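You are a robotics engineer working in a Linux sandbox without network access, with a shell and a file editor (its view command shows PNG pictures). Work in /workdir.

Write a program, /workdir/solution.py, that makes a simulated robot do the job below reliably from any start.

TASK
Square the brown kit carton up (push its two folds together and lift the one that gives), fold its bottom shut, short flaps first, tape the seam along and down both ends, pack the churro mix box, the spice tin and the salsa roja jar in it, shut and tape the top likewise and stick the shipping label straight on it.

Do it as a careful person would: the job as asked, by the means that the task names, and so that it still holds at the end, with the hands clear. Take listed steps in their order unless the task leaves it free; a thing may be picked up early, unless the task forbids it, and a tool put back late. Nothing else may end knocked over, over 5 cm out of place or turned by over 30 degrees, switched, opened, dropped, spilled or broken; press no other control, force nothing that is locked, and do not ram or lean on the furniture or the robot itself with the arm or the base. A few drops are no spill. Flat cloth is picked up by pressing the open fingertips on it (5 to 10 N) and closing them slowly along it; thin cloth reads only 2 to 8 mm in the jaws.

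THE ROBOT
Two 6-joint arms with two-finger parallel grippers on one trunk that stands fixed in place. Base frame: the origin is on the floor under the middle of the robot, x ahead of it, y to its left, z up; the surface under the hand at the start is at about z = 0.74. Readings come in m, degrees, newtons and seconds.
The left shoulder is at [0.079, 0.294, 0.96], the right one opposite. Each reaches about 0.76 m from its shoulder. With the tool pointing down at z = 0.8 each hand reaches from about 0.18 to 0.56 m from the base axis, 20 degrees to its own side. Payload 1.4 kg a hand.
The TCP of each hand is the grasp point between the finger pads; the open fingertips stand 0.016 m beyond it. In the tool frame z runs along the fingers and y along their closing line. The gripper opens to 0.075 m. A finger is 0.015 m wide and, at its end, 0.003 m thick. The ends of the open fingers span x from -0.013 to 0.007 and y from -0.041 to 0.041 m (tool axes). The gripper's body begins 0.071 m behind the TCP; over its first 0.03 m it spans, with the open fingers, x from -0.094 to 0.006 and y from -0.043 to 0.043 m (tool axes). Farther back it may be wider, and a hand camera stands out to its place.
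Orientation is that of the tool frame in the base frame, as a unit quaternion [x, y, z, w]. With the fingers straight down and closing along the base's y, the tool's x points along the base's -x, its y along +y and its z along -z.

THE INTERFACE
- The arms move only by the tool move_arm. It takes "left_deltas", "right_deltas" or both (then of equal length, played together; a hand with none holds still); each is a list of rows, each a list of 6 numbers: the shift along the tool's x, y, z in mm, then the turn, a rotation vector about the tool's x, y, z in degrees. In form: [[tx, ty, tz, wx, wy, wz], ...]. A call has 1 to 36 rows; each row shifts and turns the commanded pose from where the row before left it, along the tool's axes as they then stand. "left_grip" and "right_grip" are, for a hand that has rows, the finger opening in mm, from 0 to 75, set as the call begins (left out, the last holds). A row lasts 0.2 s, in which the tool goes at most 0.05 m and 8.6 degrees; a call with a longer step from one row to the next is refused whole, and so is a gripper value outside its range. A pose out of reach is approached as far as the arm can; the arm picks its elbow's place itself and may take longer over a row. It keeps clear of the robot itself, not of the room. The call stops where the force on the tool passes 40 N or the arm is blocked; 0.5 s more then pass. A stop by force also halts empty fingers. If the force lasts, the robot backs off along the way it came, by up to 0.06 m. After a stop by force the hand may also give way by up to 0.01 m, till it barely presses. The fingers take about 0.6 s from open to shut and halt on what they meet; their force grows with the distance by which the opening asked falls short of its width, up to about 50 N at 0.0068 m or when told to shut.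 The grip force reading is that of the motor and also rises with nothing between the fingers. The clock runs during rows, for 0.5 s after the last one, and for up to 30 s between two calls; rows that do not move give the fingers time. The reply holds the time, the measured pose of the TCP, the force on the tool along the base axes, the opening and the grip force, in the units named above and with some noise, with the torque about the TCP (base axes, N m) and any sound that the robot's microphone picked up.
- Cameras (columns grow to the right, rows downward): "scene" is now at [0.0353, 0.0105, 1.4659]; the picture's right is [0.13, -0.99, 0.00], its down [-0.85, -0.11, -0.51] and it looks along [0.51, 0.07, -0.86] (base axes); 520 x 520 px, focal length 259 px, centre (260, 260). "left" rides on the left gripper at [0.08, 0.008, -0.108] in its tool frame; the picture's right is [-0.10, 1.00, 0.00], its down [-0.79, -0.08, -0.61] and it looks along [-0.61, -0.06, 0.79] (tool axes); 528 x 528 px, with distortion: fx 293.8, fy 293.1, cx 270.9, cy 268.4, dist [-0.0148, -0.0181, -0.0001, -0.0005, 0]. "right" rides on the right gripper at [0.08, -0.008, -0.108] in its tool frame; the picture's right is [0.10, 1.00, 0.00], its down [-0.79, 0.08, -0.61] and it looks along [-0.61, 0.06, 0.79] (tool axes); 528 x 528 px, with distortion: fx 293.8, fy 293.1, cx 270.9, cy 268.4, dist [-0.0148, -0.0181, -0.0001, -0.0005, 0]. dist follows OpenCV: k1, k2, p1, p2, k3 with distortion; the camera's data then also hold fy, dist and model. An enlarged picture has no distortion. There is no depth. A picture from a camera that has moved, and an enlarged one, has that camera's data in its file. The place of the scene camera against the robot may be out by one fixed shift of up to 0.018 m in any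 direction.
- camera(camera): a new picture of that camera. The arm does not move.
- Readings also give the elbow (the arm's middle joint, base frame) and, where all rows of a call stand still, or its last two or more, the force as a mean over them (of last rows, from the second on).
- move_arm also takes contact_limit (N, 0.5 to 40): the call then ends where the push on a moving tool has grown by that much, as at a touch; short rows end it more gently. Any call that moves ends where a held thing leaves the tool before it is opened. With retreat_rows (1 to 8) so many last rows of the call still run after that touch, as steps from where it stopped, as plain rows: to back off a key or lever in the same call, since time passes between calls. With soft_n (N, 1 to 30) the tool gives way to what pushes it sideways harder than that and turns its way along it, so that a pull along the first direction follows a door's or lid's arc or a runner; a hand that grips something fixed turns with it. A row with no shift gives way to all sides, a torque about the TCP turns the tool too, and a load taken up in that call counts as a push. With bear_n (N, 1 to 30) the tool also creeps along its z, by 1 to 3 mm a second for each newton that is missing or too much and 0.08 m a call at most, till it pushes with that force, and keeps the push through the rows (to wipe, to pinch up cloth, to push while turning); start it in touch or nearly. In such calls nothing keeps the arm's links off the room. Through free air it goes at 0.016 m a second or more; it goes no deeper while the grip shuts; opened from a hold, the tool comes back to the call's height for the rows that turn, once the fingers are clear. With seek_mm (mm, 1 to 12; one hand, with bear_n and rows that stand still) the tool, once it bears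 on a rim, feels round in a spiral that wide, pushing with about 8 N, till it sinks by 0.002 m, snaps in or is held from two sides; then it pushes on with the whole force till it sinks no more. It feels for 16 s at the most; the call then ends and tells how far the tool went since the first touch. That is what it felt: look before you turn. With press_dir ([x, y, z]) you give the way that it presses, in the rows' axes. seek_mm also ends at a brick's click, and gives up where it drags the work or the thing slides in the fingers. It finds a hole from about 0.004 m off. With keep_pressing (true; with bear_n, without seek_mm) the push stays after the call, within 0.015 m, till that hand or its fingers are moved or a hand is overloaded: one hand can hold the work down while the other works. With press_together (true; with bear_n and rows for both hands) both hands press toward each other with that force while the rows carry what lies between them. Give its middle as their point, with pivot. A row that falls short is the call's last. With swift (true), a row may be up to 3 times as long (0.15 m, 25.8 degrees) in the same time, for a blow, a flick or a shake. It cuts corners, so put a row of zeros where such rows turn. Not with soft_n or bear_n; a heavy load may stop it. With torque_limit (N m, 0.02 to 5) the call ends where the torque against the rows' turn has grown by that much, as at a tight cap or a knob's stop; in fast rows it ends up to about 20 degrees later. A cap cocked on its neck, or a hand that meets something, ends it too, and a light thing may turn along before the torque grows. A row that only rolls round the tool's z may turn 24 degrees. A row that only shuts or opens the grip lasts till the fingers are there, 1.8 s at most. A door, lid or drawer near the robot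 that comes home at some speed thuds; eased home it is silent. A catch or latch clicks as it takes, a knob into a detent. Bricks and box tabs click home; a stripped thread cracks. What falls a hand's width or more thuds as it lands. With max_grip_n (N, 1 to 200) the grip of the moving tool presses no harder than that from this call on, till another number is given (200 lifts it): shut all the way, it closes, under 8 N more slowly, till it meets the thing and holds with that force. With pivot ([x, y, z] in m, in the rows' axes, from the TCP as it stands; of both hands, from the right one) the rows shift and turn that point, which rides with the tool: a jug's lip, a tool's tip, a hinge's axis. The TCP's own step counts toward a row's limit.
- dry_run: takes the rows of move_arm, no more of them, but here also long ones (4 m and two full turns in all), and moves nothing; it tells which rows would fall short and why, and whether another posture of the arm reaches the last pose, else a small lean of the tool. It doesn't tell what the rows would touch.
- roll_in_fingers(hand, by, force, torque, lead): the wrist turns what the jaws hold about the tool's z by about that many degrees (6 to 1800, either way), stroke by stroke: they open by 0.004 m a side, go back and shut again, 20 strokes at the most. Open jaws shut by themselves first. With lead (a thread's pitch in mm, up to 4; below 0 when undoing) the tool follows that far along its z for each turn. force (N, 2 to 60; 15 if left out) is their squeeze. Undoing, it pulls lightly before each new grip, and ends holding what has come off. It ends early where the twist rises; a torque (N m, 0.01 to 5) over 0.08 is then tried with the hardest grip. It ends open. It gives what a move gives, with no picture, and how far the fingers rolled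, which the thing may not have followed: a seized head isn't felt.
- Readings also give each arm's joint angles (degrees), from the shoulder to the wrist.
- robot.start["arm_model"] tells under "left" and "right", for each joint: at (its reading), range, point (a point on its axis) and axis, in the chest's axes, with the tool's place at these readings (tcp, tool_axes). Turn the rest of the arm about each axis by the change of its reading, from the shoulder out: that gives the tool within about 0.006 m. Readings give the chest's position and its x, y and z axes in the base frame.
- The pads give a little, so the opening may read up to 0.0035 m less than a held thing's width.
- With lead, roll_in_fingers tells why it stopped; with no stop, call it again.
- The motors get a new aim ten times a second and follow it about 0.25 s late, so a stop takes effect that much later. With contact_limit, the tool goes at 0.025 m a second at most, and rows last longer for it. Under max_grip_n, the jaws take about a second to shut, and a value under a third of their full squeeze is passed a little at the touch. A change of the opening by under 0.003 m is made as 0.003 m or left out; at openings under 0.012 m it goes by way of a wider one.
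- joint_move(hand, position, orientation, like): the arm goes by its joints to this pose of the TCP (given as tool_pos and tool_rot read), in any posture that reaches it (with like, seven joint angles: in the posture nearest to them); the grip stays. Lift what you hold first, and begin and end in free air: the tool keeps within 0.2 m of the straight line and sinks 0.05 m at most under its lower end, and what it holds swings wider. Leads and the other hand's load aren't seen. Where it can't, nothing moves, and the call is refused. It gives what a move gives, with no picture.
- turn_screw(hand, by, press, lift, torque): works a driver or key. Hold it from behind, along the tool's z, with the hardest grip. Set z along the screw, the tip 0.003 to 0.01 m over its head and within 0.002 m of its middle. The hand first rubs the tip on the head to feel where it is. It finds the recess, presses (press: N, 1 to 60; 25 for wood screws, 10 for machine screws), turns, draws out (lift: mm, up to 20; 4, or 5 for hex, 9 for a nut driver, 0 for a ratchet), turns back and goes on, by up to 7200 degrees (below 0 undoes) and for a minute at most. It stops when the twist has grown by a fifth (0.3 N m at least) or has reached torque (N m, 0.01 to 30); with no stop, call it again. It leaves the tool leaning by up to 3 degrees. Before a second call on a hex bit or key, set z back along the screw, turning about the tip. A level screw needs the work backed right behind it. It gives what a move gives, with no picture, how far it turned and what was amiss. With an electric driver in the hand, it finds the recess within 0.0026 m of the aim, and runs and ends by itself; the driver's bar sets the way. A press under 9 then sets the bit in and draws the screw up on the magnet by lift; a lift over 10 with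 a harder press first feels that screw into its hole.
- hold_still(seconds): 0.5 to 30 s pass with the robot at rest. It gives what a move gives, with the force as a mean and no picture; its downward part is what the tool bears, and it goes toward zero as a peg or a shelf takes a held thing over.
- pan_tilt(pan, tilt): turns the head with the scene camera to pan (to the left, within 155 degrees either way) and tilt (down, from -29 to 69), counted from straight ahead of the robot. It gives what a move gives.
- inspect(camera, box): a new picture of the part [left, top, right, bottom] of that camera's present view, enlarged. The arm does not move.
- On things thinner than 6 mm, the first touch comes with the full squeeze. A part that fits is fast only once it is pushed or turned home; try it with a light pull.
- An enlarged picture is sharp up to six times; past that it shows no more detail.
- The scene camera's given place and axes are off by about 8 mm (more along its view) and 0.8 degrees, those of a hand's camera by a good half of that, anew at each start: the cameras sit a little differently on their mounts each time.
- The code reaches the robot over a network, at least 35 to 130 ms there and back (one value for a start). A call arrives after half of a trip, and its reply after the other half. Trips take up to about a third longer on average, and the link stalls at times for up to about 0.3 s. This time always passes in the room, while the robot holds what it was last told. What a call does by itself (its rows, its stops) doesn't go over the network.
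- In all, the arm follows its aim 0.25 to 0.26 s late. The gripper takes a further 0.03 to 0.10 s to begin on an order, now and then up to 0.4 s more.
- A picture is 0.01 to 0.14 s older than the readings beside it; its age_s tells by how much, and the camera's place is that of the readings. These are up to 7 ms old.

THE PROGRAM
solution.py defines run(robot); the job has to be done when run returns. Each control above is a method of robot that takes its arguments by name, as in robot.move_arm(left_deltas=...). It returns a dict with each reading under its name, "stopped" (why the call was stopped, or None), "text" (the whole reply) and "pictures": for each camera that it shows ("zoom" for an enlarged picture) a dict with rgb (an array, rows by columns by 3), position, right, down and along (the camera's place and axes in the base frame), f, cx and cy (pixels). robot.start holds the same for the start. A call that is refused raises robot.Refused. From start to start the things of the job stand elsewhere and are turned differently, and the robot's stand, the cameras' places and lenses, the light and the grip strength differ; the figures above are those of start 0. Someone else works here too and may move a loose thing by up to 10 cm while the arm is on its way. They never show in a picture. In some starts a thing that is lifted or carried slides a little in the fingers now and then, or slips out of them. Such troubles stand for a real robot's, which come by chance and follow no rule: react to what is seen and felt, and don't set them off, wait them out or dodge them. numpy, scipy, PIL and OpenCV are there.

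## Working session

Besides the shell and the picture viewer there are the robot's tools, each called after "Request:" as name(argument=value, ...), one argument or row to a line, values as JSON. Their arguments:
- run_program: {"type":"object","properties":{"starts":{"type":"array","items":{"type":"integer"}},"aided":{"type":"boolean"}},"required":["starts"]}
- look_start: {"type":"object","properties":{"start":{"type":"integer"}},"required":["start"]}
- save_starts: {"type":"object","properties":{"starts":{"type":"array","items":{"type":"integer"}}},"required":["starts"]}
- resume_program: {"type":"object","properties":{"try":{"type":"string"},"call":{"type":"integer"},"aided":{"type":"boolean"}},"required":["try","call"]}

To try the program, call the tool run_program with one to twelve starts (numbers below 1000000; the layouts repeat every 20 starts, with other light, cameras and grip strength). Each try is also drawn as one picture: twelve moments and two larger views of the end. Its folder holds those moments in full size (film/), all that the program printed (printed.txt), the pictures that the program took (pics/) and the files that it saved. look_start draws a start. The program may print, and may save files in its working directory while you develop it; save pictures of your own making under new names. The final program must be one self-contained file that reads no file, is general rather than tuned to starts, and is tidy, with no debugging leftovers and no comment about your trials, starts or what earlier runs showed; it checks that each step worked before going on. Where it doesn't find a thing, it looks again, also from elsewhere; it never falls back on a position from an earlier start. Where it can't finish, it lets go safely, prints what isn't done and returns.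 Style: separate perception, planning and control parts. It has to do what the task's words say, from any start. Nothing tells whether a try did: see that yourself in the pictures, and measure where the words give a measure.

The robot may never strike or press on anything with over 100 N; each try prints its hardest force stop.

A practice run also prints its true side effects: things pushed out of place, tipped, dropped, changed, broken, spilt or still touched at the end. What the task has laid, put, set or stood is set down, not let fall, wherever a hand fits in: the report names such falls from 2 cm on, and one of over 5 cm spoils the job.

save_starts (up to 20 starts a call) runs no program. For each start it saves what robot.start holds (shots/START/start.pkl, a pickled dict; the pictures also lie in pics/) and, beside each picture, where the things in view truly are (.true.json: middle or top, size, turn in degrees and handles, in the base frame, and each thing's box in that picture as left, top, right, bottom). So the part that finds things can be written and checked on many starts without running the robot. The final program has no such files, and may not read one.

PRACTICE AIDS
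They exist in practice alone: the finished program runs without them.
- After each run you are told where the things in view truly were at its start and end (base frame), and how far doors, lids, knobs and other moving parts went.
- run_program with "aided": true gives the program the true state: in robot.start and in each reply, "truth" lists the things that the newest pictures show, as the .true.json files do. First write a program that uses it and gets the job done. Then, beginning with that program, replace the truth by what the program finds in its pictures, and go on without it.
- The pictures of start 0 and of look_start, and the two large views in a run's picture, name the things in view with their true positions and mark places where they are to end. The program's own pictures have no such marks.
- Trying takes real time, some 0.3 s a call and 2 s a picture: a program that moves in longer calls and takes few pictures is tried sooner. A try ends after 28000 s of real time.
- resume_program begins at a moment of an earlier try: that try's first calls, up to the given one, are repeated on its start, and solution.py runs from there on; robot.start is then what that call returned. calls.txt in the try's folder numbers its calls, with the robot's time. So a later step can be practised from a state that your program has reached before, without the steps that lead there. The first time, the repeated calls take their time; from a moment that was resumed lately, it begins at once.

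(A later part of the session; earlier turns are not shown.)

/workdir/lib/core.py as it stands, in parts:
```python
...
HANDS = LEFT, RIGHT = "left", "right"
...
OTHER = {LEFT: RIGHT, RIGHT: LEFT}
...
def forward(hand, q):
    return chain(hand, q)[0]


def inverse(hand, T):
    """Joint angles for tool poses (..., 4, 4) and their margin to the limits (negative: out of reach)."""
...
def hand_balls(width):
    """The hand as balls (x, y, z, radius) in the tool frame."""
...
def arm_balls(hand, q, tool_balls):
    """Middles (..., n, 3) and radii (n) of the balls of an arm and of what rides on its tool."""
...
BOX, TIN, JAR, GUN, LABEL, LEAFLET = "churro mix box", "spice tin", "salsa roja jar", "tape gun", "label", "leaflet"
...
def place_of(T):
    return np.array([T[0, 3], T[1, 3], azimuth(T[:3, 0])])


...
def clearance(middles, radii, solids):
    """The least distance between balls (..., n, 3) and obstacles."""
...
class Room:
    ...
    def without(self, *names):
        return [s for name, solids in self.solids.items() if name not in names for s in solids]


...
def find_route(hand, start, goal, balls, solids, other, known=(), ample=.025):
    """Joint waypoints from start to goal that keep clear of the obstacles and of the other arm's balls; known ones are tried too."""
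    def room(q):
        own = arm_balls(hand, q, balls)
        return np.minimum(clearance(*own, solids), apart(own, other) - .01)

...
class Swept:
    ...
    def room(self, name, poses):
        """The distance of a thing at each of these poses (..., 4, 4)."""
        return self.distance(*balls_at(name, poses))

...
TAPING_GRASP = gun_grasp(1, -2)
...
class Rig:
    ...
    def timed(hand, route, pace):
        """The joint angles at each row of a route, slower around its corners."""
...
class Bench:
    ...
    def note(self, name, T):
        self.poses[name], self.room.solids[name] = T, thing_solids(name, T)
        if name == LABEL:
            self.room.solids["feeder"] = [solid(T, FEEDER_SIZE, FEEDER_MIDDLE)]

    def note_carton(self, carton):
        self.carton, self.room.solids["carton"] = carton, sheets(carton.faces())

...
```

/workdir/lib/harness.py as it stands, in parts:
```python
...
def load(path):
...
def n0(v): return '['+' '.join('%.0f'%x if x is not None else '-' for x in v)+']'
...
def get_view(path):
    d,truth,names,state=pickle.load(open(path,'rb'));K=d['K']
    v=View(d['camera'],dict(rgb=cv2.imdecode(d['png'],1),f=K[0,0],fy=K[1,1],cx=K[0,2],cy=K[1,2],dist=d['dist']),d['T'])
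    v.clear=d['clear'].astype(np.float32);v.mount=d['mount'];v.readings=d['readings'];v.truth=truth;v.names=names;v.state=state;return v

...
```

```bash
cd /workdir; cat lib/harness.py; cat dev/full.py; cat dd; cat tt
```

```text
"""dev harness: logging, checkpoints for resume"""
import os,re,sys,time,pickle,contextlib,traceback,glob
import numpy as np, cv2
from core import *
np.set_printoptions(precision=3,suppress=True,linewidth=200)
class Spy:
    def __init__(s,robot,n=0): s.r=robot;s.start=robot.start;s.Refused=robot.Refused;s.n=n;s.truth={};s.clock=0;s.see(robot.start)
    seen={}
    def odd(s,l):
        k=re.sub(r'[-\d.]+','',l)[:40];s.seen[k]=s.seen.get(k,0)+1
        if s.seen[k]<=2 or 'heard' in l: print(f'[{s.n}]  text:',l[:150])
    def see(s,rep):
        s.clock=rep.get('clock',s.clock)
        t=rep.get('truth') or []
        if isinstance(t,dict): t=t.get('things',[])
        for x in t: s.truth[x['name']]=x
    def __getattr__(s,name):
        f=getattr(s.r,name)
        def call(**k):
            try: rep=f(**k)
            finally: s.n+=1
            s.see(rep)
            if rep.get('stopped'):
                print('  !stopped',name,rep['stopped'])
                with open('stops.txt','a') as g: print(s.n,name,{a:(np.round(b,1).tolist() if isinstance(b,list) else b) for a,b in k.items()},'\n',rep['text'],file=g)
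            if name=='dry_run' and 'other arm' in rep['text']: print(f'[{s.n}]  crowded',[f.name for f in traceback.extract_stack()][-5:-3],re.findall(r'row \d+: [^;)]*',rep['text'])[:1])
            elif name in('move_arm','joint_move','hold_still'):
                for l in rep['text'].splitlines():
                    if 'heard' in l and 'rip' not in l or not re.match(r'\s*(left|right|clock|chest|head|heard|pic|scene|truth|stopped|time|$)',l,re.I): s.odd(l)
            return rep
        return call
SPY=None;DRY=False
def start_no():
    m=re.search(r'start(\d+)',os.getcwd());return int(m.group(1)) if m else -1
def say(*a): print(f'[{SPY.n} {SPY.clock:.0f}s]',*a)
def save(job,tag):
    r=job.rig.robot;job.rig.robot=None
    pickle.dump((job,SPY.n,SPY.truth),open(f'ck_{tag}.pkl','wb'));job.rig.robot=r
def load(path):
    job,SPY.n,SPY.truth=pickle.load(open(path,'rb'));job.rig.robot=SPY
    if not hasattr(job.rig,'routes'): job.rig.routes={h:[] for h in HANDS}
    if not hasattr(job,'taped'): job.taped=0;job.labelled=False;job.rig.shares=dict.fromkeys(HANDS,1.)
    if DRY:
        m=SPY.r;m.job=job;Bench.belief=lambda b:b.carton and b.carton.faces();rig=job.rig;m.T={h:rig.tool(h) for h in HANDS};m.th.update(job.poses);m.w=dict(rig.widths)
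        for h,l in rig.loads.items(): m.held[h]=l and (l.name,l.T)
        rig.calibration=Calibration();rig.commanded=dict(m.T);rig.read(m.reply());rig.scene=m.start['pictures']['scene']
    elif 'left_tool_pos' in SPY.start: job.rig.read(SPY.start)
    return job
def snap(job,p,r=.2,tag=''):
    v=job.rig.view('scene',CORNERS*r*[1,1,.5]+p);cv2.imwrite(f'snap_{SPY.n:03d}{tag}.png',v.rgb[...,::-1]);return v
def tr(name,*keys):
    t=SPY.truth.get(name)
    return t and [t.get(k) for k in keys or ('centre','yaw','tilt')]
def flaps(end):
    return [SPY.truth.get(f'brown kit carton {w} {end} flap',{}).get('now') for w in WALLS]
def corner():
    for k,t in SPY.truth.items():
        if 'left wall' in k: return t['now']
        if 'back wall' in k: return 180-t['now']
def main(robot,body):
    global SPY
    SPY=Spy(robot)
    with open('log.txt','w',buffering=1) as f, contextlib.redirect_stdout(f):
        try: body(SPY)
        except Exception: traceback.print_exc(limit=-4,file=f)
        say('end')
TRACE=None
def n0(v): return '['+' '.join('%.0f'%x if x is not None else '-' for x in v)+']'
def trace(job):
    """logs every move to trace.txt"""
    global TRACE,JOB
    JOB=job;keep_views()
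    TRACE=open('trace.txt','a',buffering=1);send=Rig.send
    def logged(rig,commands,*a,**k):
        names=[f.name for f in traceback.extract_stack()[:-1] if f.name not in('send','logged','main','run','<module>')][-3:]
        before=dict(rig.commanded)
        try: send(rig,commands,*a,**k)
        except Stopped as e:
            if not DRY and 'left the tool' not in str(e):
                pickle.dump((before,commands,rig.reply|{'pictures':0}),open(f'stop_{SPY.n}.pkl','wb'));rig.view('scene')
                for h in commands: rig.view(h)
            raise
        finally:
            G=job.carton.ground[:3,:3] if job.carton else np.eye(3);t=''
            for h in [h for h in HANDS if h in commands or rig.aims[h].force.any()]:
                A=rig.aims[h];t+=f" {h[0].upper()}{'' if rig.shares[h]==1 else '*%.2f'%rig.shares[h]} lag{n0((apply(rig.tool(h),A.at)-apply(A.T,A.at))@G*1e3)} F{n0(np.array(rig.reply[h+'_contact_force'])@G)} w{rig.widths[h]*1e3:.0f}"
            c=tr('brown kit carton');end='top' if job.carton and job.carton.stance==ON_BOTTOM else 'bottom'
            snd=' '.join(re.findall(r'[^.\n]*(?:heard|ound:|microphone)[^.\n]*',rig.reply['text']))
            if c: t+=f" | {n0(np.array(c[0])*1e3)} {c[1]:.0f} {c[2]} c{corner() or 0:.0f} {n0(flaps(end))}"
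            print(f"{SPY.n} {SPY.clock:.0f}s {'/'.join(names)}{t} {snd} {rig.reply['stopped'] or ''}",file=TRACE)
            if 'lay_label' in names and LEFT in commands and not DRY and 'shift' not in names and 'rest' not in names:
                print('   label',tr('shipping label','centre','yaw','tilt'),'tip',n0(apply(rig.tool(LEFT),fingertip())*1e3),file=TRACE)
                rig.view(LEFT);rig.view('scene',apply(rig.tool(LEFT),CORNERS*.1))
    Rig.send=logged
def hsnap(job,hand,tag='h'): cv2.imwrite(f'snap_{SPY.n+1:03d}{tag}.png',job.rig.view(hand).rgb[...,::-1])
def true_carton(job):
    t=tr('brown kit carton')
    if not t: return job.carton
    c=job.carton;yaw=c.place[2]+wrap(t[1]-c.place[2],180);p=np.array(t[0])[:2]
    n=heading(yaw+90)[:2];p=p+.077*n*np.sign((c.place[:2]-p)@n);return c.but(place=(p[0],p[1],yaw))
def true_gun(job):
    """corrects the load pose by the truth (gun not flat)"""
    rig=job.rig;g=SPY.truth['red tape gun'];T=rig.tool(RIGHT)@rig.loads[RIGHT].T;h,c=apply(inv(T),[g['handles'][0],g['centre']])
    a=unit([.094,.017,0]);b=unit(c-h);ax=np.cross(a,b);D=pose(h,turn(np.degrees(ax)));say('gun error',n0(h*1e3),n0(np.degrees(ax)));rig.loads[RIGHT].T=rig.loads[RIGHT].T@D
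def look_at(hand,target,facing,solids,other,dist=(.45,.65)):
    r=np.random.default_rng(0);S=unit(r.normal(0,1,(20000,3)));S=S[(S@facing<-.25)&(S[:,2]<-.1)&(S[:,0]<.35)]
    P=np.array([placed(frame(s,unit(r.normal(0,1,3)))@frame(unit([-.7,0,.79]),X).T,EYE,target-r.uniform(*dist)*s) for s in S]);m=merit(hand,P[:,None],hand_balls(OPEN),solids,.03);P,S=P[m>.5],S[m>.5]
    d=apart(arm_balls(hand,inverse(hand,P)[0],hand_balls(OPEN)),other);k=np.argmax(np.minimum(d,.05)*20-.5*np.abs(S@facing+.65));say('look',S[k],d[k]);return P[k]
def hzoom(job,hand,p,r):
    rig=job.rig
    if not hasattr(rig,'hv') or hand not in rig.hv: rig.hv={hand:rig.view(hand)}
    v=rig.hv[hand];v.readings=dict(rig.readings);v.T=rig.calibration.camera_pose(v);uv=v.project(np.array([p]))[0];d=np.linalg.norm(p-v.T[:3,3]);k=int(293*r/d);uv=np.clip(uv,k,527-k)
    pic=rig.robot.inspect(camera=hand,box=[int(uv[0]-k),int(uv[1]-k),int(uv[0]+k),int(uv[1]+k)])['pictures']['zoom'];cv2.imwrite(f'snap_{SPY.n:03d}h.png',pic['rgb'][...,::-1])
def watch(job):
    """logs the roller's steps"""
    for name in ('bear','sight'):
        def wrapd(r,*a,f=getattr(Roller,name),name=name,**k):
            out=f(r,*a,**k);rig=r.rig;c=r.carton;G=rig.tool(RIGHT)@rig.loads[RIGHT].T;g=SPY.truth.get('red tape gun');t=''
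            if g:
                tc=true_carton(job);h,m=np.array(g['handles'][0]),np.array(g['centre']);d=m-apply(G,[.094,.017,0]);t=n0(apply(inv(tc.lid),apply(G,ROLLER)+d+(d-(h-G[:3,3]))*1.4)*1e3)+' box'+n0((tc.place-c.place)*[1e3,1e3,1])
            say(name,n0(np.multiply(a,[1e3,1,1][:len(a)])),'%.0f'%(1e3*(out or 0)),'RIP'*rig.heard('rip'),'at',n0(apply(inv(c.lid),apply(G,ROLLER)+r.error(G))*1e3),'true',t,'F',n0(rig.exerted(RIGHT)@c.lid[:3,:3]),'e',n0(r.error(G)@c.lid[:3,:3]*1e3));return out
        setattr(Roller,name,wrapd)
def ends(job):
    rig=job.rig;c=job.carton
    for h in HANDS:
        rig.travel({h:look_at(h,apply(c.lid,[-END*SIDE[h],0,-.02]),-SIDE[h]*c.lid[:3,0],job.room.without(),rig.body(OTHER[h]),(.25,.4))},{h:OPEN});hsnap(job,h,h[0]);job.rest(h)
    snap(job,c.lid[:3,3])

def keep_views():
    """saves each view with its pose and the truth, for offline vision work"""
    view=Rig.view
    def logged(rig,*a,**k):
        v=view(rig,*a,**k)
        if not DRY: pickle.dump((dict(camera=v.camera,T=v.T,K=v.K,dist=v.dist,mount=v.mount,readings=v.readings,clear=v.clear.astype(bool),png=cv2.imencode('.png',v.rgb)[1]),SPY.truth,
            [f.name for f in traceback.extract_stack()[:-1]][-4:],JOB and (JOB.carton,JOB.poses)),open(f'view_{SPY.n:03d}.pkl','wb'))
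        return v
    Rig.view=logged
JOB=None
def get_view(path):
    d,truth,names,state=pickle.load(open(path,'rb'));K=d['K']
    v=View(d['camera'],dict(rgb=cv2.imdecode(d['png'],1),f=K[0,0],fy=K[1,1],cx=K[0,2],cy=K[1,2],dist=d['dist']),d['T'])
    v.clear=d['clear'].astype(np.float32);v.mount=d['mount'];v.readings=d['readings'];v.truth=truth;v.names=names;v.state=state;return v

TN={BOX:BOX,TIN:TIN,JAR:JAR,GUN:'red tape gun',LABEL:'shipping label'}
def true_place(job):
    """true place of the carton in the program's convention, and its tilt"""
    t=tr('brown kit carton')
    if not t: return None
    if t[0][2]<.76: return np.array([*t[0][:2],t[1]])
    if job.carton.stance==LYING: return np.array([*t[0][:2],job.carton.place[2]+wrap(t[1]-job.carton.place[2],180)])
    return true_carton(job).place
def spy_on(job):
    """logs failures, sightings and picks"""
    def wrap_(cls,name,after):
        f=getattr(cls,name)
        def g(s,*a,**k):
            out=f(s,*a,**k);after(s,out,*a);return out
        setattr(cls,name,g)
    def sighted(b,out,*a):
        c,fit=out;t=true_place(b);who=[f.name for f in traceback.extract_stack()[:-2] if f.name not in('g','attempt','see_carton','main','body','run','<module>','h')][-2:]
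        say(' see','/'.join(who),'%.2f'%fit,c.stance[:9],n0(c.place*[1e3,1e3,1]),'c%.0f'%c.corner,n0([*c.short,*c.long]),'err',t is not None and n0((c.place-t)*[1e3,1e3,1]),'c%.0f'%(corner() or 0),n0(flaps('top' if c.stance==ON_BOTTOM else 'bottom')))
    def confirmed(b,out,name,*a):
        t=SPY.truth.get(TN[name]);p=place_of(b.poses[name]) if name in b.poses else np.zeros(3)
        say(' confirm',name[:5],out,n0(p*[1e3,1e3,1]),t and n0([*((p[:2]-(t['handles'][0] if name==GUN else t['centre'])[:2])*1e3),wrap(p[2]-t['yaw'],180)*(name!=JAR)]))
    wrap_(Job,'label_on_carton',lambda b,o:say(' label at',o is not None and n0(o*[1e3,1e3,1]),tr('shipping label','centre','yaw','tilt')));wrap_(Bench,'sight_carton',sighted);wrap_(Bench,'confirm',confirmed);wrap_(Bench,'find',lambda b,o,n,*a:confirmed(b,'found',n))
    init=Failure.__init__
    def failed(e,*a):
        init(e,*a);who=[f.name for f in traceback.extract_stack()[:-1] if f.name not in('g','attempt','main','body','run','<module>','send','logged')][-4:]
        if who[-1]!='find_route': say('FAIL','/'.join(who),str(a[0])[:110])
    Failure.__init__=failed
def whole(robot,resume=None,first=0,last=99):
    Bench.belief=lambda b:b.carton and b.carton.faces()
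    b=load(resume) if resume else Job(robot)
    trace(b);watch(b);spy_on(b)
    if DRY: robot.r.job=b
    try:
        for k,step in list(enumerate(b.steps()))[first:last]:
            b.attempt(*step[1:]);say('DONE',k,step[0]);save(b,str(k))
            if k in(3,8,9) and not DRY: snap(b,b.carton.lid[:3,3],.16)
    except Failure: traceback.print_exc(limit=-3,file=sys.stdout)
    if last==99:
        b.let_go()
        if GUN in b.homes: b.return_gun()
        b.let_go()
        if b.carton.stance==ON_BOTTOM and not DRY: ends(b)
    return b
def body(robot): whole(robot)
#!/bin/sh
# dry runs, two at a time; prints failures and totals
cd /workdir; ./build.sh ${SCRIPT:-dev/full.py}
printf '%s\n' "$@" | xargs -P2 -I{} sh -c 'timeout 400 python dry.py {} > /tmp/d{}.txt 2>&1'
for s in "$@"; do grep -E "${PAT:-^==|FAIL|Error|core.py|False \[|found}" /tmp/d$s.txt | cut -c1-170 | head -${N:-12}; done
#!/bin/sh
# ./tt RUN START FROM TO : trace lines
awk -v a=$3 -v b=$4 '$1>=a && $1<=b' runs/$1_start$2/trace.txt | sed 's/stopped in row/ROW/; s/; the commanded.*//; s/shut_long_flaps/slf/; s/overbend_short_flaps/over/; s/fold_short_flaps/fsf/; s/\/stroke//' | cut -d' ' -f1,3- | cut -c1-${W:-165}
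```

```bash
cd /workdir; W=200 ./tt 065 23 356 367; echo; W=200 ./tt 065 37 321 330; echo; W=200 ./tt 065 38 461 470
```

```text
357 grip_flap/drive R lag[1 0 4] F[0 -1 2] w70 | [453 -83 792] -84 90 c87 [0 85 0 93]  
358 lead/grip_flap/grip R lag[1 -2 3] F[0 0 1] w2 | [454 -83 792] -84 90 c87 [0 85 -0 93]  
359 lead/drive R lag[-0 -0 2] F[-0 2 1] w2 | [531 -121 792] -86 90 c87 [0 85 -0 93]  
360 shift/lead/grip R lag[1 -1 2] F[0 -1 0] w70 | [531 -121 792] -86 90 c87 [0 85 -0 93]  
361 lead/drive R lag[0 -1 -0] F[-1 1 -0] w70 | [531 -121 792] -86 90 c87 [0 85 -0 93]  
363 slf/travel/grip L lag[0 -0 -1] F[0 -2 -1] w60 R lag[0 0 2] F[0 -0 -0] w0 | [531 -121 792] -86 90 c87 [0 85 -0 93]  
364 slf/travel/drive L lag[0 -1 3] F[0 0 1] w60 R lag[3 -4 -6] F[-1 1 -2] w0 | [550 -74 792] -68 90 c87 [-2 84 -0 93]  
367 relax/drive L lag[-0 -1 0] F[-2 0 -0] w60 R lag[1 0 0] F[2 5 0] w0 | [550 -74 792] -68 90 c87 [-2 84 -0 93]  

321 grip_flap/drive R lag[1 0 2] F[-1 -0 1] w70 | [481 -74 792] -75 90 c87 [0 85 -1 92]  
322 lead/grip_flap/grip R lag[1 -0 -1] F[1 -2 0] w3 | [480 -75 792] -75 90 c87 [0 85 -1 92]  
323 lead/drive R lag[1 0 -1] F[-3 3 1] w3 | [526 -122 792] -85 90 c87 [0 85 -1 92]  
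324 shift/lead/grip R lag[1 -1 0] F[-1 0 -0] w70 | [526 -122 792] -85 90 c87 [0 85 -1 91]  
325 lead/drive R lag[1 -0 -1] F[2 -3 -2] w70 | [526 -122 792] -85 90 c87 [0 85 -1 91]  
327 slf/travel/grip L lag[0 -1 -4] F[0 -0 -1] w60 R lag[1 -0 0] F[1 -1 -1] w0 | [526 -122 792] -85 90 c87 [0 85 -1 91]  
328 slf/travel/drive L lag[-1 3 1] F[-8 -4 -2] w60 R lag[1 -1 4] F[0 0 0] w0 | [541 -123 792] -92 90 c87 [-1 85 -1 91]  
330 relax/drive L lag[0 2 -1] F[-2 -2 -1] w60 R lag[1 -0 -0] F[-1 -1 0] w0 | [541 -123 792] -92 90 c87 [-1 85 -1 91]  

461 grip_flap/drive R lag[1 1 2] F[-0 -0 2] w70 | [493 -154 792] -78 90 c87 [-1 85 0 88]  
462 lead/grip_flap/grip R lag[2 -3 1] F[0 -0 0] w3 | [498 -153 792] -77 90 c87 [-1 85 1 88]  
463 lead/drive R lag[1 2 1] F[-1 2 1] w3 | [534 -128 792] -87 90 c87 [-1 85 0 88]  
464 shift/lead/grip R lag[1 1 -0] F[1 -3 0] w70 | [534 -128 792] -87 90 c87 [-1 85 0 88]  
465 lead/drive R lag[1 0 -3] F[1 -3 -3] w70 | [534 -128 792] -87 90 c87 [-1 85 0 88]  
467 slf/travel/grip L lag[1 0 0] F[0 -1 0] w60 R lag[0 1 -1] F[-0 0 -0] w0 | [534 -128 792] -87 90 c87 [-1 85 0 88]  
468 slf/travel/drive L lag[-3 -5 -0] F[-6 -5 -2] w60 R lag[-2 -2 1] F[1 -3 -0] w0 | [574 -130 792] -90 90 c87 [-1 85 0 88]  
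470 relax/drive L lag[-3 -3 -6] F[3 4 3] w60 R lag[-1 -0 0] F[-0 -3 -1] w0 | [574 -130 792] -90 90 c87 [-1 85 0 88]  
```

```bash
cd /workdir; ls runs/065_start38 | head -30; ls runs/065_start38 | wc -l; grep -E "^ *(465|467|468)\b" runs/065_start38/calls.txt | cut -c1-600; ls runs/065_start38/view_46*
```

```text
calls.txt
ck_0.pkl
ck_1.pkl
ck_2.pkl
ck_3.pkl
ck_4.pkl
ck_5.pkl
ck_6.pkl
ck_7.pkl
ck_8.pkl
film
film.png
log.txt
pics
printed.txt
snap_339.png
snap_574.png
snap_607l.png
snap_610r.png
snap_612.png
solution.py
trace.txt
view_002.pkl
view_003.pkl
view_004.pkl
view_006.pkl
view_007.pkl
view_009.pkl
view_010.pkl
view_012.pkl
138
465 784.9 s move_arm
467 788.5 s move_arm
468 791.5 s move_arm
runs/065_start38/view_460.pkl
runs/065_start38/view_466.pkl
runs/065_start38/view_469.pkl
```

```bash
cd /workdir; cat > /tmp/r1.py <<'E'
import sys; sys.path.insert(0,'/workdir/lib')
from harness import *
import harness
for s,a,b in ((38,466,469),(37,326,329),(23,362,366)):
    d=f'runs/065_start{s}/'
    job,n,truth=pickle.load(open(d+'ck_7.pkl','rb'))
    import os
    b=[int(f[5:8]) for f in sorted(os.listdir(d)) if f.startswith('view_') and int(f[5:8])>a][0]
    va,vb=get_view(d+f'view_{a}.pkl'),get_view(d+f'view_{b}.pkl')
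    carton,poses=vb.state
    job.note_carton(carton)
    for k,T in poses.items():
        if k not in job.packed: job.note(k,T)
    off=job.rig.calibration.offsets
    qa={h:va.readings[h]+off[h] for h in HANDS};qb={h:vb.readings[h]+off[h] for h in HANDS}
    print(s,carton.place,carton.short,carton.long)
    for h in HANDS: print(' ',h,n0(qa[h]),n0(qb[h]),n0(forward(h,qa[h])[:3,3]*1e3),n0(forward(h,qb[h])[:3,3]*1e3))
    balls={LEFT:hand_balls(.06),RIGHT:hand_balls(0)}
    at=dict(qa);routes={}
    for h in HANDS:
        other=arm_balls(OTHER[h],at[OTHER[h]],balls[OTHER[h]])
        routes[h]=find_route(h,at[h],qb[h],balls[h],job.room.without(),other,job.rig.routes[h]);at[h]=qb[h]
        rows=Rig.timed(h,routes[h],2)
        print(' ',h,len(routes[h]),'rows',len(rows))
        for q in rows:
            print('    ',n0(forward(h,q)[:3,3]*1e3),'%.0f'%(1e3*clearance(*arm_balls(h,q,balls[h]),job.room.solids['carton'])),end=';')
        print()
E
python /tmp/r1.py
```

```text
38 [  0.461  -0.14  -87.401] [90 90] [0. 0.]
  left [-55 2 90 79 90 -0] [48 40 59 59 72 -37] [216 521 1030] [377 -86 948]
  right [33 21 82 77 90 -60] [6 33 85 20 65 27] [369 -145 970] [573 -155 935]
  left 2 rows 12
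     [216 521 1030] 421;     [244 515 1028] 419;     [299 492 1023] 416;     [351 456 1018] 412;     [397 407 1011] 409;     [434 346 1003] 346;     [460 276 995] 271;     [471 198 986] 200;     [466 116 976] 142;     [443 32 965] 71;     [403 -48 954] 19;     [377 -86 948] 28;
  right 2 rows 10
     [369 -145 970] 35;     [379 -143 962] 26;     [401 -138 950] 20;     [425 -134 939] 37;     [450 -132 931] 59;     [477 -131 927] 38;     [505 -134 925] 13;     [533 -140 927] -3;     [560 -149 932] 15;     [573 -155 935] 25;
37 [  0.444  -0.136 -85.458] [90 90] [0. 0.]
  left [-55 2 91 78 90 -0] [49 37 63 56 74 -33] [215 521 1026] [366 -87 949]
  right [33 21 82 78 90 -60] [7 29 90 18 65 26] [368 -145 971] [558 -150 938]
  left 3 rows 14
     [215 521 1026] 407;     [241 514 1026] 405;     [293 490 1025] 402;     [342 453 1023] 398;     [385 405 1020] 395;     [420 347 1018] 348;     [443 280 1014] 280;     [453 206 1010] 215;     [447 128 1006] 160;     [426 49 1001] 103;     [389 -27 996] 61;     [364 -63 993] 63;     [365 -75 971] 43;     [366 -87 949] 28;
  right 2 rows 10
     [368 -145 971] 35;     [378 -143 964] 29;     [398 -138 951] 31;     [420 -134 940] 48;     [444 -131 932] 54;     [469 -130 927] 30;     [495 -132 926] 10;     [521 -137 928] -3;     [546 -145 934] 18;     [558 -150 938] 27;
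23 [  0.446  -0.135 -85.365] [90 90] [0. 0.]
  left [-55 2 90 79 90 -0] [49 37 64 56 74 -33] [215 522 1029] [364 -87 952]
  right [33 21 82 78 90 -60] [7 31 89 18 65 26] [367 -144 972] [558 -150 930]
  left 3 rows 14
     [215 522 1029] 407;     [242 514 1028] 405;     [294 490 1027] 402;     [343 453 1025] 398;     [386 405 1023] 395;     [420 346 1020] 348;     [442 279 1016] 280;     [452 205 1012] 216;     [446 127 1008] 162;     [425 49 1003] 102;     [387 -27 998] 63;     [362 -63 996] 67;     [364 -75 974] 47;     [364 -87 952] 32;
  right 2 rows 10
     [367 -144 972] 36;     [377 -142 964] 29;     [397 -137 951] 29;     [420 -133 939] 46;     [444 -131 930] 55;     [469 -130 925] 31;     [495 -131 922] 7;     [521 -136 923] -5;     [546 -144 927] 12;     [558 -150 930] 21;
```

```bash
cd /workdir; cat > /tmp/r2.py <<'E'
import sys; sys.path.insert(0,'/workdir/lib')
from harness import *
for d in sorted(glob.glob('runs/065_start*')):
    out=[]
    for k in (0,3,8):
        try: job,n,truth=pickle.load(open(d+f'/ck_{k}.pkl','rb'))
        except Exception: continue
        T=job.poses[GUN];q,m=inverse(RIGHT,T@TAPING_GRASP);out.append(f'{n0(place_of(T)*[1e3,1e3,1])} q3 {q[2]:.0f} q4 {q[3]:.0f} m{m:.0f}')
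    print(d[-7:],' | '.join(out),n0(job.rig.calibration.offsets[RIGHT]))
E
python /tmp/r2.py; cat src/40_calibration.py
```

```text
start19 [368 -513 4] q3 104 q4 39 m-24 [0 -0 0 -0 0 -0]
start21 [471 -616 17] q3 36 q4 71 m-8 | [369 -700 30] q3 51 q4 63 m19 | [367 -701 30] q3 51 q4 63 m19 [-0 0 0 2 -1 -1]
start22 [424 -625 11] q3 59 q4 60 m-10 | [369 -702 30] q3 50 q4 63 m19 [-0 0 0 -0 2 1]
start23 [352 -602 -14] q3 88 q4 46 m-30 | [485 -569 -120] q3 53 q4 62 m25 | [490 -571 -120] q3 50 q4 63 m24 [-0 1 1 2 1 0]
start28 [370 -632 1] q3 76 q4 52 m-14 | [338 -726 30] q3 50 q4 63 m24 | [341 -729 29] q3 46 q4 65 m20 [0 0 0 0 -1 -2]
start31 [443 -600 3] q3 60 q4 60 m-21 [0 1 1 4 -1 1]
start34 [415 -627 -8] q3 61 q4 59 m-27 | [367 -689 30] q3 58 q4 60 m19 | [367 -692 30] q3 56 q4 60 m19 [1 0 0 0 0 -0]
start36 [477 -523 11] q3 66 q4 57 m-23 | [503 -526 61] q3 57 q4 60 m25 | [504 -531 60] q3 55 q4 61 m25 [0 -0 -0 0 -1 -2]
start37 [429 -478 10] q3 92 q4 44 m-27 | [384 -398 -90] q3 116 q4 33 m10 | [383 -401 -89] q3 116 q4 32 m9 [-0 -0 0 1 -0 -2]
start38 [387 -720 24] q3 14 q4 82 m-13 | [355 -703 30] q3 55 q4 61 m21 | [356 -704 30] q3 54 q4 61 m21 [0 1 0 1 0 -1]
_start5 [547 -679 1] q3 14 q4 82 m-102 | [481 -579 46] q3 51 q4 63 m17 | [488 -583 45] q3 45 q4 66 m16 [-0 -0 0 -0 1 2]
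_start7 [406 -493 22] q3 97 q4 42 m-12 | [384 -476 -105] q3 107 q4 36 m13 | [391 -472 -110] q3 106 q4 37 m19 [0 0 -0 0 0 1]


# ======================================================================================
# Perception: calibration of the arms and cameras on the things on the table
# ======================================================================================

SEEN_TIP = np.array([.003, .0398, .016])  # the point of an open finger's outline, in the tool frame


def nudge(values):
    return pose(values[:3], turn(values[3:]))


def softened(misfit, scale):
    """A misfit that counts less and less beyond the scale."""
    return np.sign(misfit) * scale * np.sqrt(np.log1p((misfit / scale) ** 2))


class Calibration:
    """By how much the joints' readings and the cameras' given poses are off."""

    SPREAD = np.r_[[.01] * 3, [.55] * 3, ([.6] * 3 + [1.6] * 3 + [.004] * 3 + [.35] * 3) * 2]

    def __init__(self, values=np.zeros(30)):
        self.values = values
        self.offsets = {LEFT: values[6:12], RIGHT: values[18:24]}
        self.errors = {"scene": nudge(values[:6]), LEFT: nudge(values[12:18]), RIGHT: nudge(values[24:30])}

    def camera_pose(self, view):
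        T = view.mount @ self.errors[view.camera]
        if view.camera == "scene":
            return T
        return forward(view.camera, view.readings[view.camera] + self.offsets[view.camera]) @ T


def find_fingertips(views):
    """The two pixels at which the open fingers of a hand end, from that hand's views."""
    view, zoom, half = views[0], 4, 26
    tips = []
    for finger in (-1, 1):
        guess = view.project(apply(view.T @ inv(view.mount), SEEN_TIP * [1, finger, 1]))
        u, v = guess.astype(int) - half
        crops = np.array([w.rgb[v:v + 2 * half, u:u + 2 * half, 0] for w in views], np.float32)
        crops /= np.median(crops[:, :half // 2], axis=(1, 2))[:, None, None]
        crop = cv2.resize(np.percentile(crops, 65, axis=0), None, fx=zoom, fy=zoom, interpolation=cv2.INTER_CUBIC)
        level = (np.percentile(crop, 4) + np.median(crop[:half * zoom // 2])) / 2
        _, labels, stats, _ = cv2.connectedComponentsWithStats((crop < level).astype(np.uint8))
        rows, columns = np.nonzero(labels == 1 + stats[1:, cv2.CC_STAT_AREA].argmax())
        tips.append([u + (columns[rows <= rows.min() + zoom].mean() + .5) / zoom, v + rows.min() / zoom])
    return np.array(tips)


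def align_view(view, place):
    """Turns and shifts a view until the flat carton at this place lies on its image."""
    def outline(margin):
        corners = np.array([(-.11 - margin, -.124 - margin, .009), (.258 + margin, -.124 - margin, .009),
                            (.258 + margin, .124 + margin, .009), (-.11 - margin, .124 + margin, .009)])
        ring = np.concatenate([np.linspace(corners[k - 1], corners[k], 12) for k in range(4)])
        return apply(planar(*place, TABLE), ring)

    points = np.concatenate([outline(m) for m in (-.005, -.015, -.035, .005, .015, .035)])
    signs = np.repeat([1, -1], len(points) // 2)
    eye, random = view.T[:3, 3], np.random.default_rng(0)
    best, spread = np.zeros(3), 8.
    for _ in range(5):
        turns = np.vstack([best, best + random.uniform(-spread, spread, (300, 3))])
        paint, clear = view.look("card", points + np.cross(np.radians(turns)[:, None], points - eye))
        best, spread = turns[((paint - .5) * clear * signs).sum(1).argmax()], spread * .4
    view.T = pose(eye, turn(-best) @ view.T[:3, :3])


def calibrate(views, carton, things):
    """Fits joint offsets, camera poses and the places of all things to the edges in all views."""
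    names = list(things)
    models = [(flat_carton_faces, "card")] + [(lambda v, n=n: thing_faces(n, v), COLOURS[n]) for n in names]
    start = np.r_[np.zeros(30), carton, np.ravel([things[n] for n in names])]
    spread = np.r_[Calibration.SPREAD, [.05, .05, 10] * len(models)]
    by_hand = {hand: [view for view in views if view.camera == hand] for hand in HANDS}
    tips = {hand: find_fingertips(by_hand[hand]) for hand in HANDS}
    for view in by_hand[LEFT] + by_hand[RIGHT]:
        align_view(view, carton)

    def set_views(values):
        calibration = Calibration(values[:30])
        for view in views:
            view.T = calibration.camera_pose(view)
        return calibration, [model(place) for (model, _), place in zip(models, values[30:].reshape(-1, 3))]

    def misfit(values):
        calibration, faces = set_views(values)
        off = []
        for hand, (view, *_) in by_hand.items():
            tool = view.T @ inv(view.mount @ calibration.errors[hand])
            off.append(view.project(apply(tool, SEEN_TIP * [[1, -1, 1], [1, 1, 1]])) - tips[hand])
        return np.concatenate([e.misfit(faces[k]) for k, e in edges]), np.ravel(off)

    def cost(values):
        on_edges, on_tips = misfit(values)
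        return np.r_[.15 * softened(on_edges, soft), softened(on_tips, 4), (values - start) / spread]

    values = start.copy()
    for stage, (reach, soft) in enumerate(((.014, 8), (.01, 4), (.014, 6), (.007, 2), (.004, 1.2))):
        places, count = values[30:].reshape(-1, 3), 1 if stage < 2 else len(models)
        if stage == 2:
            for k, name in enumerate(names, 1):
                places[k] = fit_thing(views, name, places[k], (.04, .04, 10))[0]
        edges = [(k, Edges(view, model(places[k]), colour, reach))
                 for k, (model, colour) in enumerate(models[:count]) for view in views]
        edges = [(k, e) for k, e in edges if len(e.found) > 5]
        values = least_squares(cost, values, x_scale=spread, max_nfev=5).x
        calibration, _ = set_views(values)
    places = values[30:].reshape(-1, 3)
    share = np.mean(np.abs(misfit(values)[0]) < 2)
    return calibration, places[0], dict(zip(names, places[1:])), share
```

```bash
cd /workdir; grep -E "FAIL|DONE|!stopped" runs/065_start31/log.txt | cut -c1-190; tail -5 runs/065_start31/log.txt | cut -c1-200; cat src/75_roller.py
```

```text
[21 23s] DONE 0 finding the things
[67 140s] DONE 1 squaring the carton
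[77 165s] DONE 2 standing it bottom up
[152 279s] FAIL whole/seal/shut_long_flaps/fold the fingers have slipped off a long flap
  !stopped move_arm stopped in row 7 (right hand): the arm was blocked; the commanded pose is now the measured one
  !stopped move_arm stopped in row 4 (left hand): the arm was blocked (hand on something outside); the commanded pose is now the measured one
[218 364s] FAIL take/travel/drive/halt stopped in row 4 (left hand): the arm was blocked (hand on something outside); the commanded pose is now the m
[223 364s] FAIL stroke/along/command/reaching a pose is out of the right arm's reach
  !stopped move_arm stopped in row 2 (right hand): the force on the tool passed its limit at 40 N (the readings are from after the stop); the commanded pose is now the measured one
[268 428s] FAIL take/stroke/drive/halt stopped in row 2 (right hand): the force on the tool passed its limit at 40 N (the readings are from after the
  !stopped move_arm stopped in row 3 (right hand): the force on the tool passed its limit at 40 N (the readings are from after the stop); the commanded pose is now the measured one
[271 429s] FAIL take_gun/stroke/drive/halt stopped in row 3 (right hand): the force on the tool passed its limit at 40 N (the readings are from after the
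  !stopped move_arm stopped in row 2 (right hand): the arm was blocked; the commanded pose is now the measured one
[379 549s] FAIL bear/stroke/drive/halt stopped in row 2 (right hand): the arm was blocked; the commanded pose is now the measured one
  !stopped move_arm stopped in row 5 (right hand): the force on the tool passed its limit at 40 N (the readings are from after the stop); the commanded pose is now the measured one
[408 584s] FAIL take/stroke/drive/halt stopped in row 5 (right hand): the force on the tool passed its limit at 40 N (the readings are from after the
  !stopped move_arm stopped in row 1 (right hand): the force on the tool passed its limit at 40 N (the readings are from after the stop); the commanded pose is now the measured one
[411 585s] FAIL relax/stroke/drive/halt stopped in row 1 (right hand): the force on the tool passed its limit at 40 N (the readings are from after the
  !stopped move_arm stopped in row 5 (right hand): the force on the tool passed its limit at 40 N (the readings are from after the stop); the commanded pose is now the measured one
[428 604s] FAIL take/stroke/drive/halt stopped in row 5 (right hand): the force on the tool passed its limit at 40 N (the readings are from after the
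  !stopped move_arm stopped in row 3 (right hand): the force on the tool passed its limit at 40 N (the readings are from after the stop); the commanded pose is now the measured one
[432 606s] FAIL back_off/stroke/drive/halt stopped in row 3 (right hand): the force on the tool passed its limit at 40 N (the readings are from after the
[444 616s]  confirm tape  found [507 -560 45] [-18 -7 0]
[446 621s]  confirm tape  False [507 -560 45] [-18 -7 0]
[450 624s]  confirm tape  found [507 -560 45] [-18 -7 0]
[468 644s]  confirm tape  True [464 -600 3] [-9 -4 0]
[470 646s] end


# ======================================================================================
# Control: the tape gun's roller
# ======================================================================================

FEELING = 2.5  # a touch too light for tape to stick


class Roller:
    """Guides the roller along the tape's way.

    Sight and touch tell how far it is off its reckoned place: by one shift in the room and one that turns with the gun.
    """

    def __init__(self, rig, carton):
        self.rig, self.carton = rig, carton
        self.errors, self.doubt = np.zeros(6), np.diag([.007, .007, .007, .009, .006, .004]) ** 2
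        self.aside, self.drag, self.left_lag = 0., 0., None
        self.follow()

    def gun(self):
        return self.rig.tool(RIGHT) @ self.rig.loads[RIGHT].T

    def error(self, gun):
        return self.errors[:3] + gun[:3, :3] @ self.errors[3:]

    def learn(self, direction, value, noise):
        """Takes in the error that was measured along a direction, and tells by how much that was a surprise."""
        row = np.r_[direction, direction @ self.gun()[:3, :3]]
        gain, surprise = self.doubt @ row / (row @ self.doubt @ row + noise ** 2), value - row @ self.errors
        self.errors, self.doubt = self.errors + gain * surprise, self.doubt - np.outer(gain, row @ self.doubt)
        return surprise

    def follow(self):
        """While the left hand holds the carton, it feels how that sways or slides."""
        lag = None if self.rig.idle(LEFT) else self.rig.lag(LEFT) * [1, 1, 0]
        if lag is not None and self.left_lag is not None:
            self.carton = self.carton.but(place=self.carton.place + self.left_lag - lag)
        self.left_lag = lag

    def sight(self):
        """Measures the gun with the scene camera, unless its hub is hidden."""
        view = self.rig.view("scene", apply(self.gun(), HUB) + .06 * CORNERS, bare=[RIGHT])
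        values, directions, fit = find_hub(view, self.gun())
        if fit > SURE:
            for direction, value in zip(directions, values):
                self.learn(direction, value, .005)

    def aim(self, along, elevation, off=0., force=0., drag=0.):
        gun, push = on_seam(self.carton, along, elevation, off)
        held = self.rig.loads[RIGHT].T
        return Aim(shifted(gun, self.aside * gun[:3, 2] - self.error(gun)) @ inv(held),
                   force * push + drag * np.cross(push, gun[:3, 2]), apply(held, ROLLER))

    def glide(self, *steps):
        """Takes the roller through places (along, elevation, off) without pressing."""
        self.rig.stroke({RIGHT: [self.aim(*step) for step in steps]})
        self.follow()

    def bear(self, along, elevation, force=LAYING, rolling=False):
        """Presses at a place, or rolls to it; tells how much deeper than expected the roller went."""
        rig = self.rig
        rig.stroke({RIGHT: [self.aim(along, elevation, 0, force, rolling * self.drag)]}, speed=.1)
        self.follow()
        gun, push = on_seam(self.carton, along, elevation)
        error = (apply(gun, ROLLER) - apply(self.gun(), ROLLER)) @ push
        if rolling and error - self.error(gun) @ push < -.015:
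            raise Failure("the roller has run off the carton")
        self.doubt[:3, :3] += .003 ** 2 * np.outer(push, push)
        self.drag = rolling * np.clip(rig.exerted(RIGHT) @ np.cross(push, gun[:3, 2]), -1.5, 2.5)
        return -self.learn(push, error, .001)

    def feel(self, along, elevation):
        """Feels for the carton and stays just off it."""
        if np.linalg.norm(self.rig.lag(RIGHT)) > .009:
            self.rig.restate(RIGHT, self.rig.commanded[RIGHT])
        for _ in range(4):
            deeper = self.bear(along, elevation, FEELING)
            self.glide((along, elevation, .002))
            if deeper < .008:
                return
        raise Failure("the roller does not meet the carton")

    def land(self, along, elevation):
        """Comes down on the carton from close by, since a press from afar makes the roller swerve."""
        self.feel(along, elevation)
        self.bear(along, elevation)

    def roll(self, places, taped):
        """Rolls from the first place through the others. Where no tape is heard to run on bare card, it tries again to either side."""
        for start, end in zip(places, places[1:]):
            for swerve in (0, .013, -.026, None):
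                self.bear(*end, LAYING + .5 * bool(swerve), rolling=True)
                if taped or self.rig.heard("rip"):
                    break
                if swerve is None:
                    raise Failure("the tape does not take")
                self.glide((*end, .01))
                self.aside += swerve
                self.glide((*start, .01))
                self.land(*start)
```

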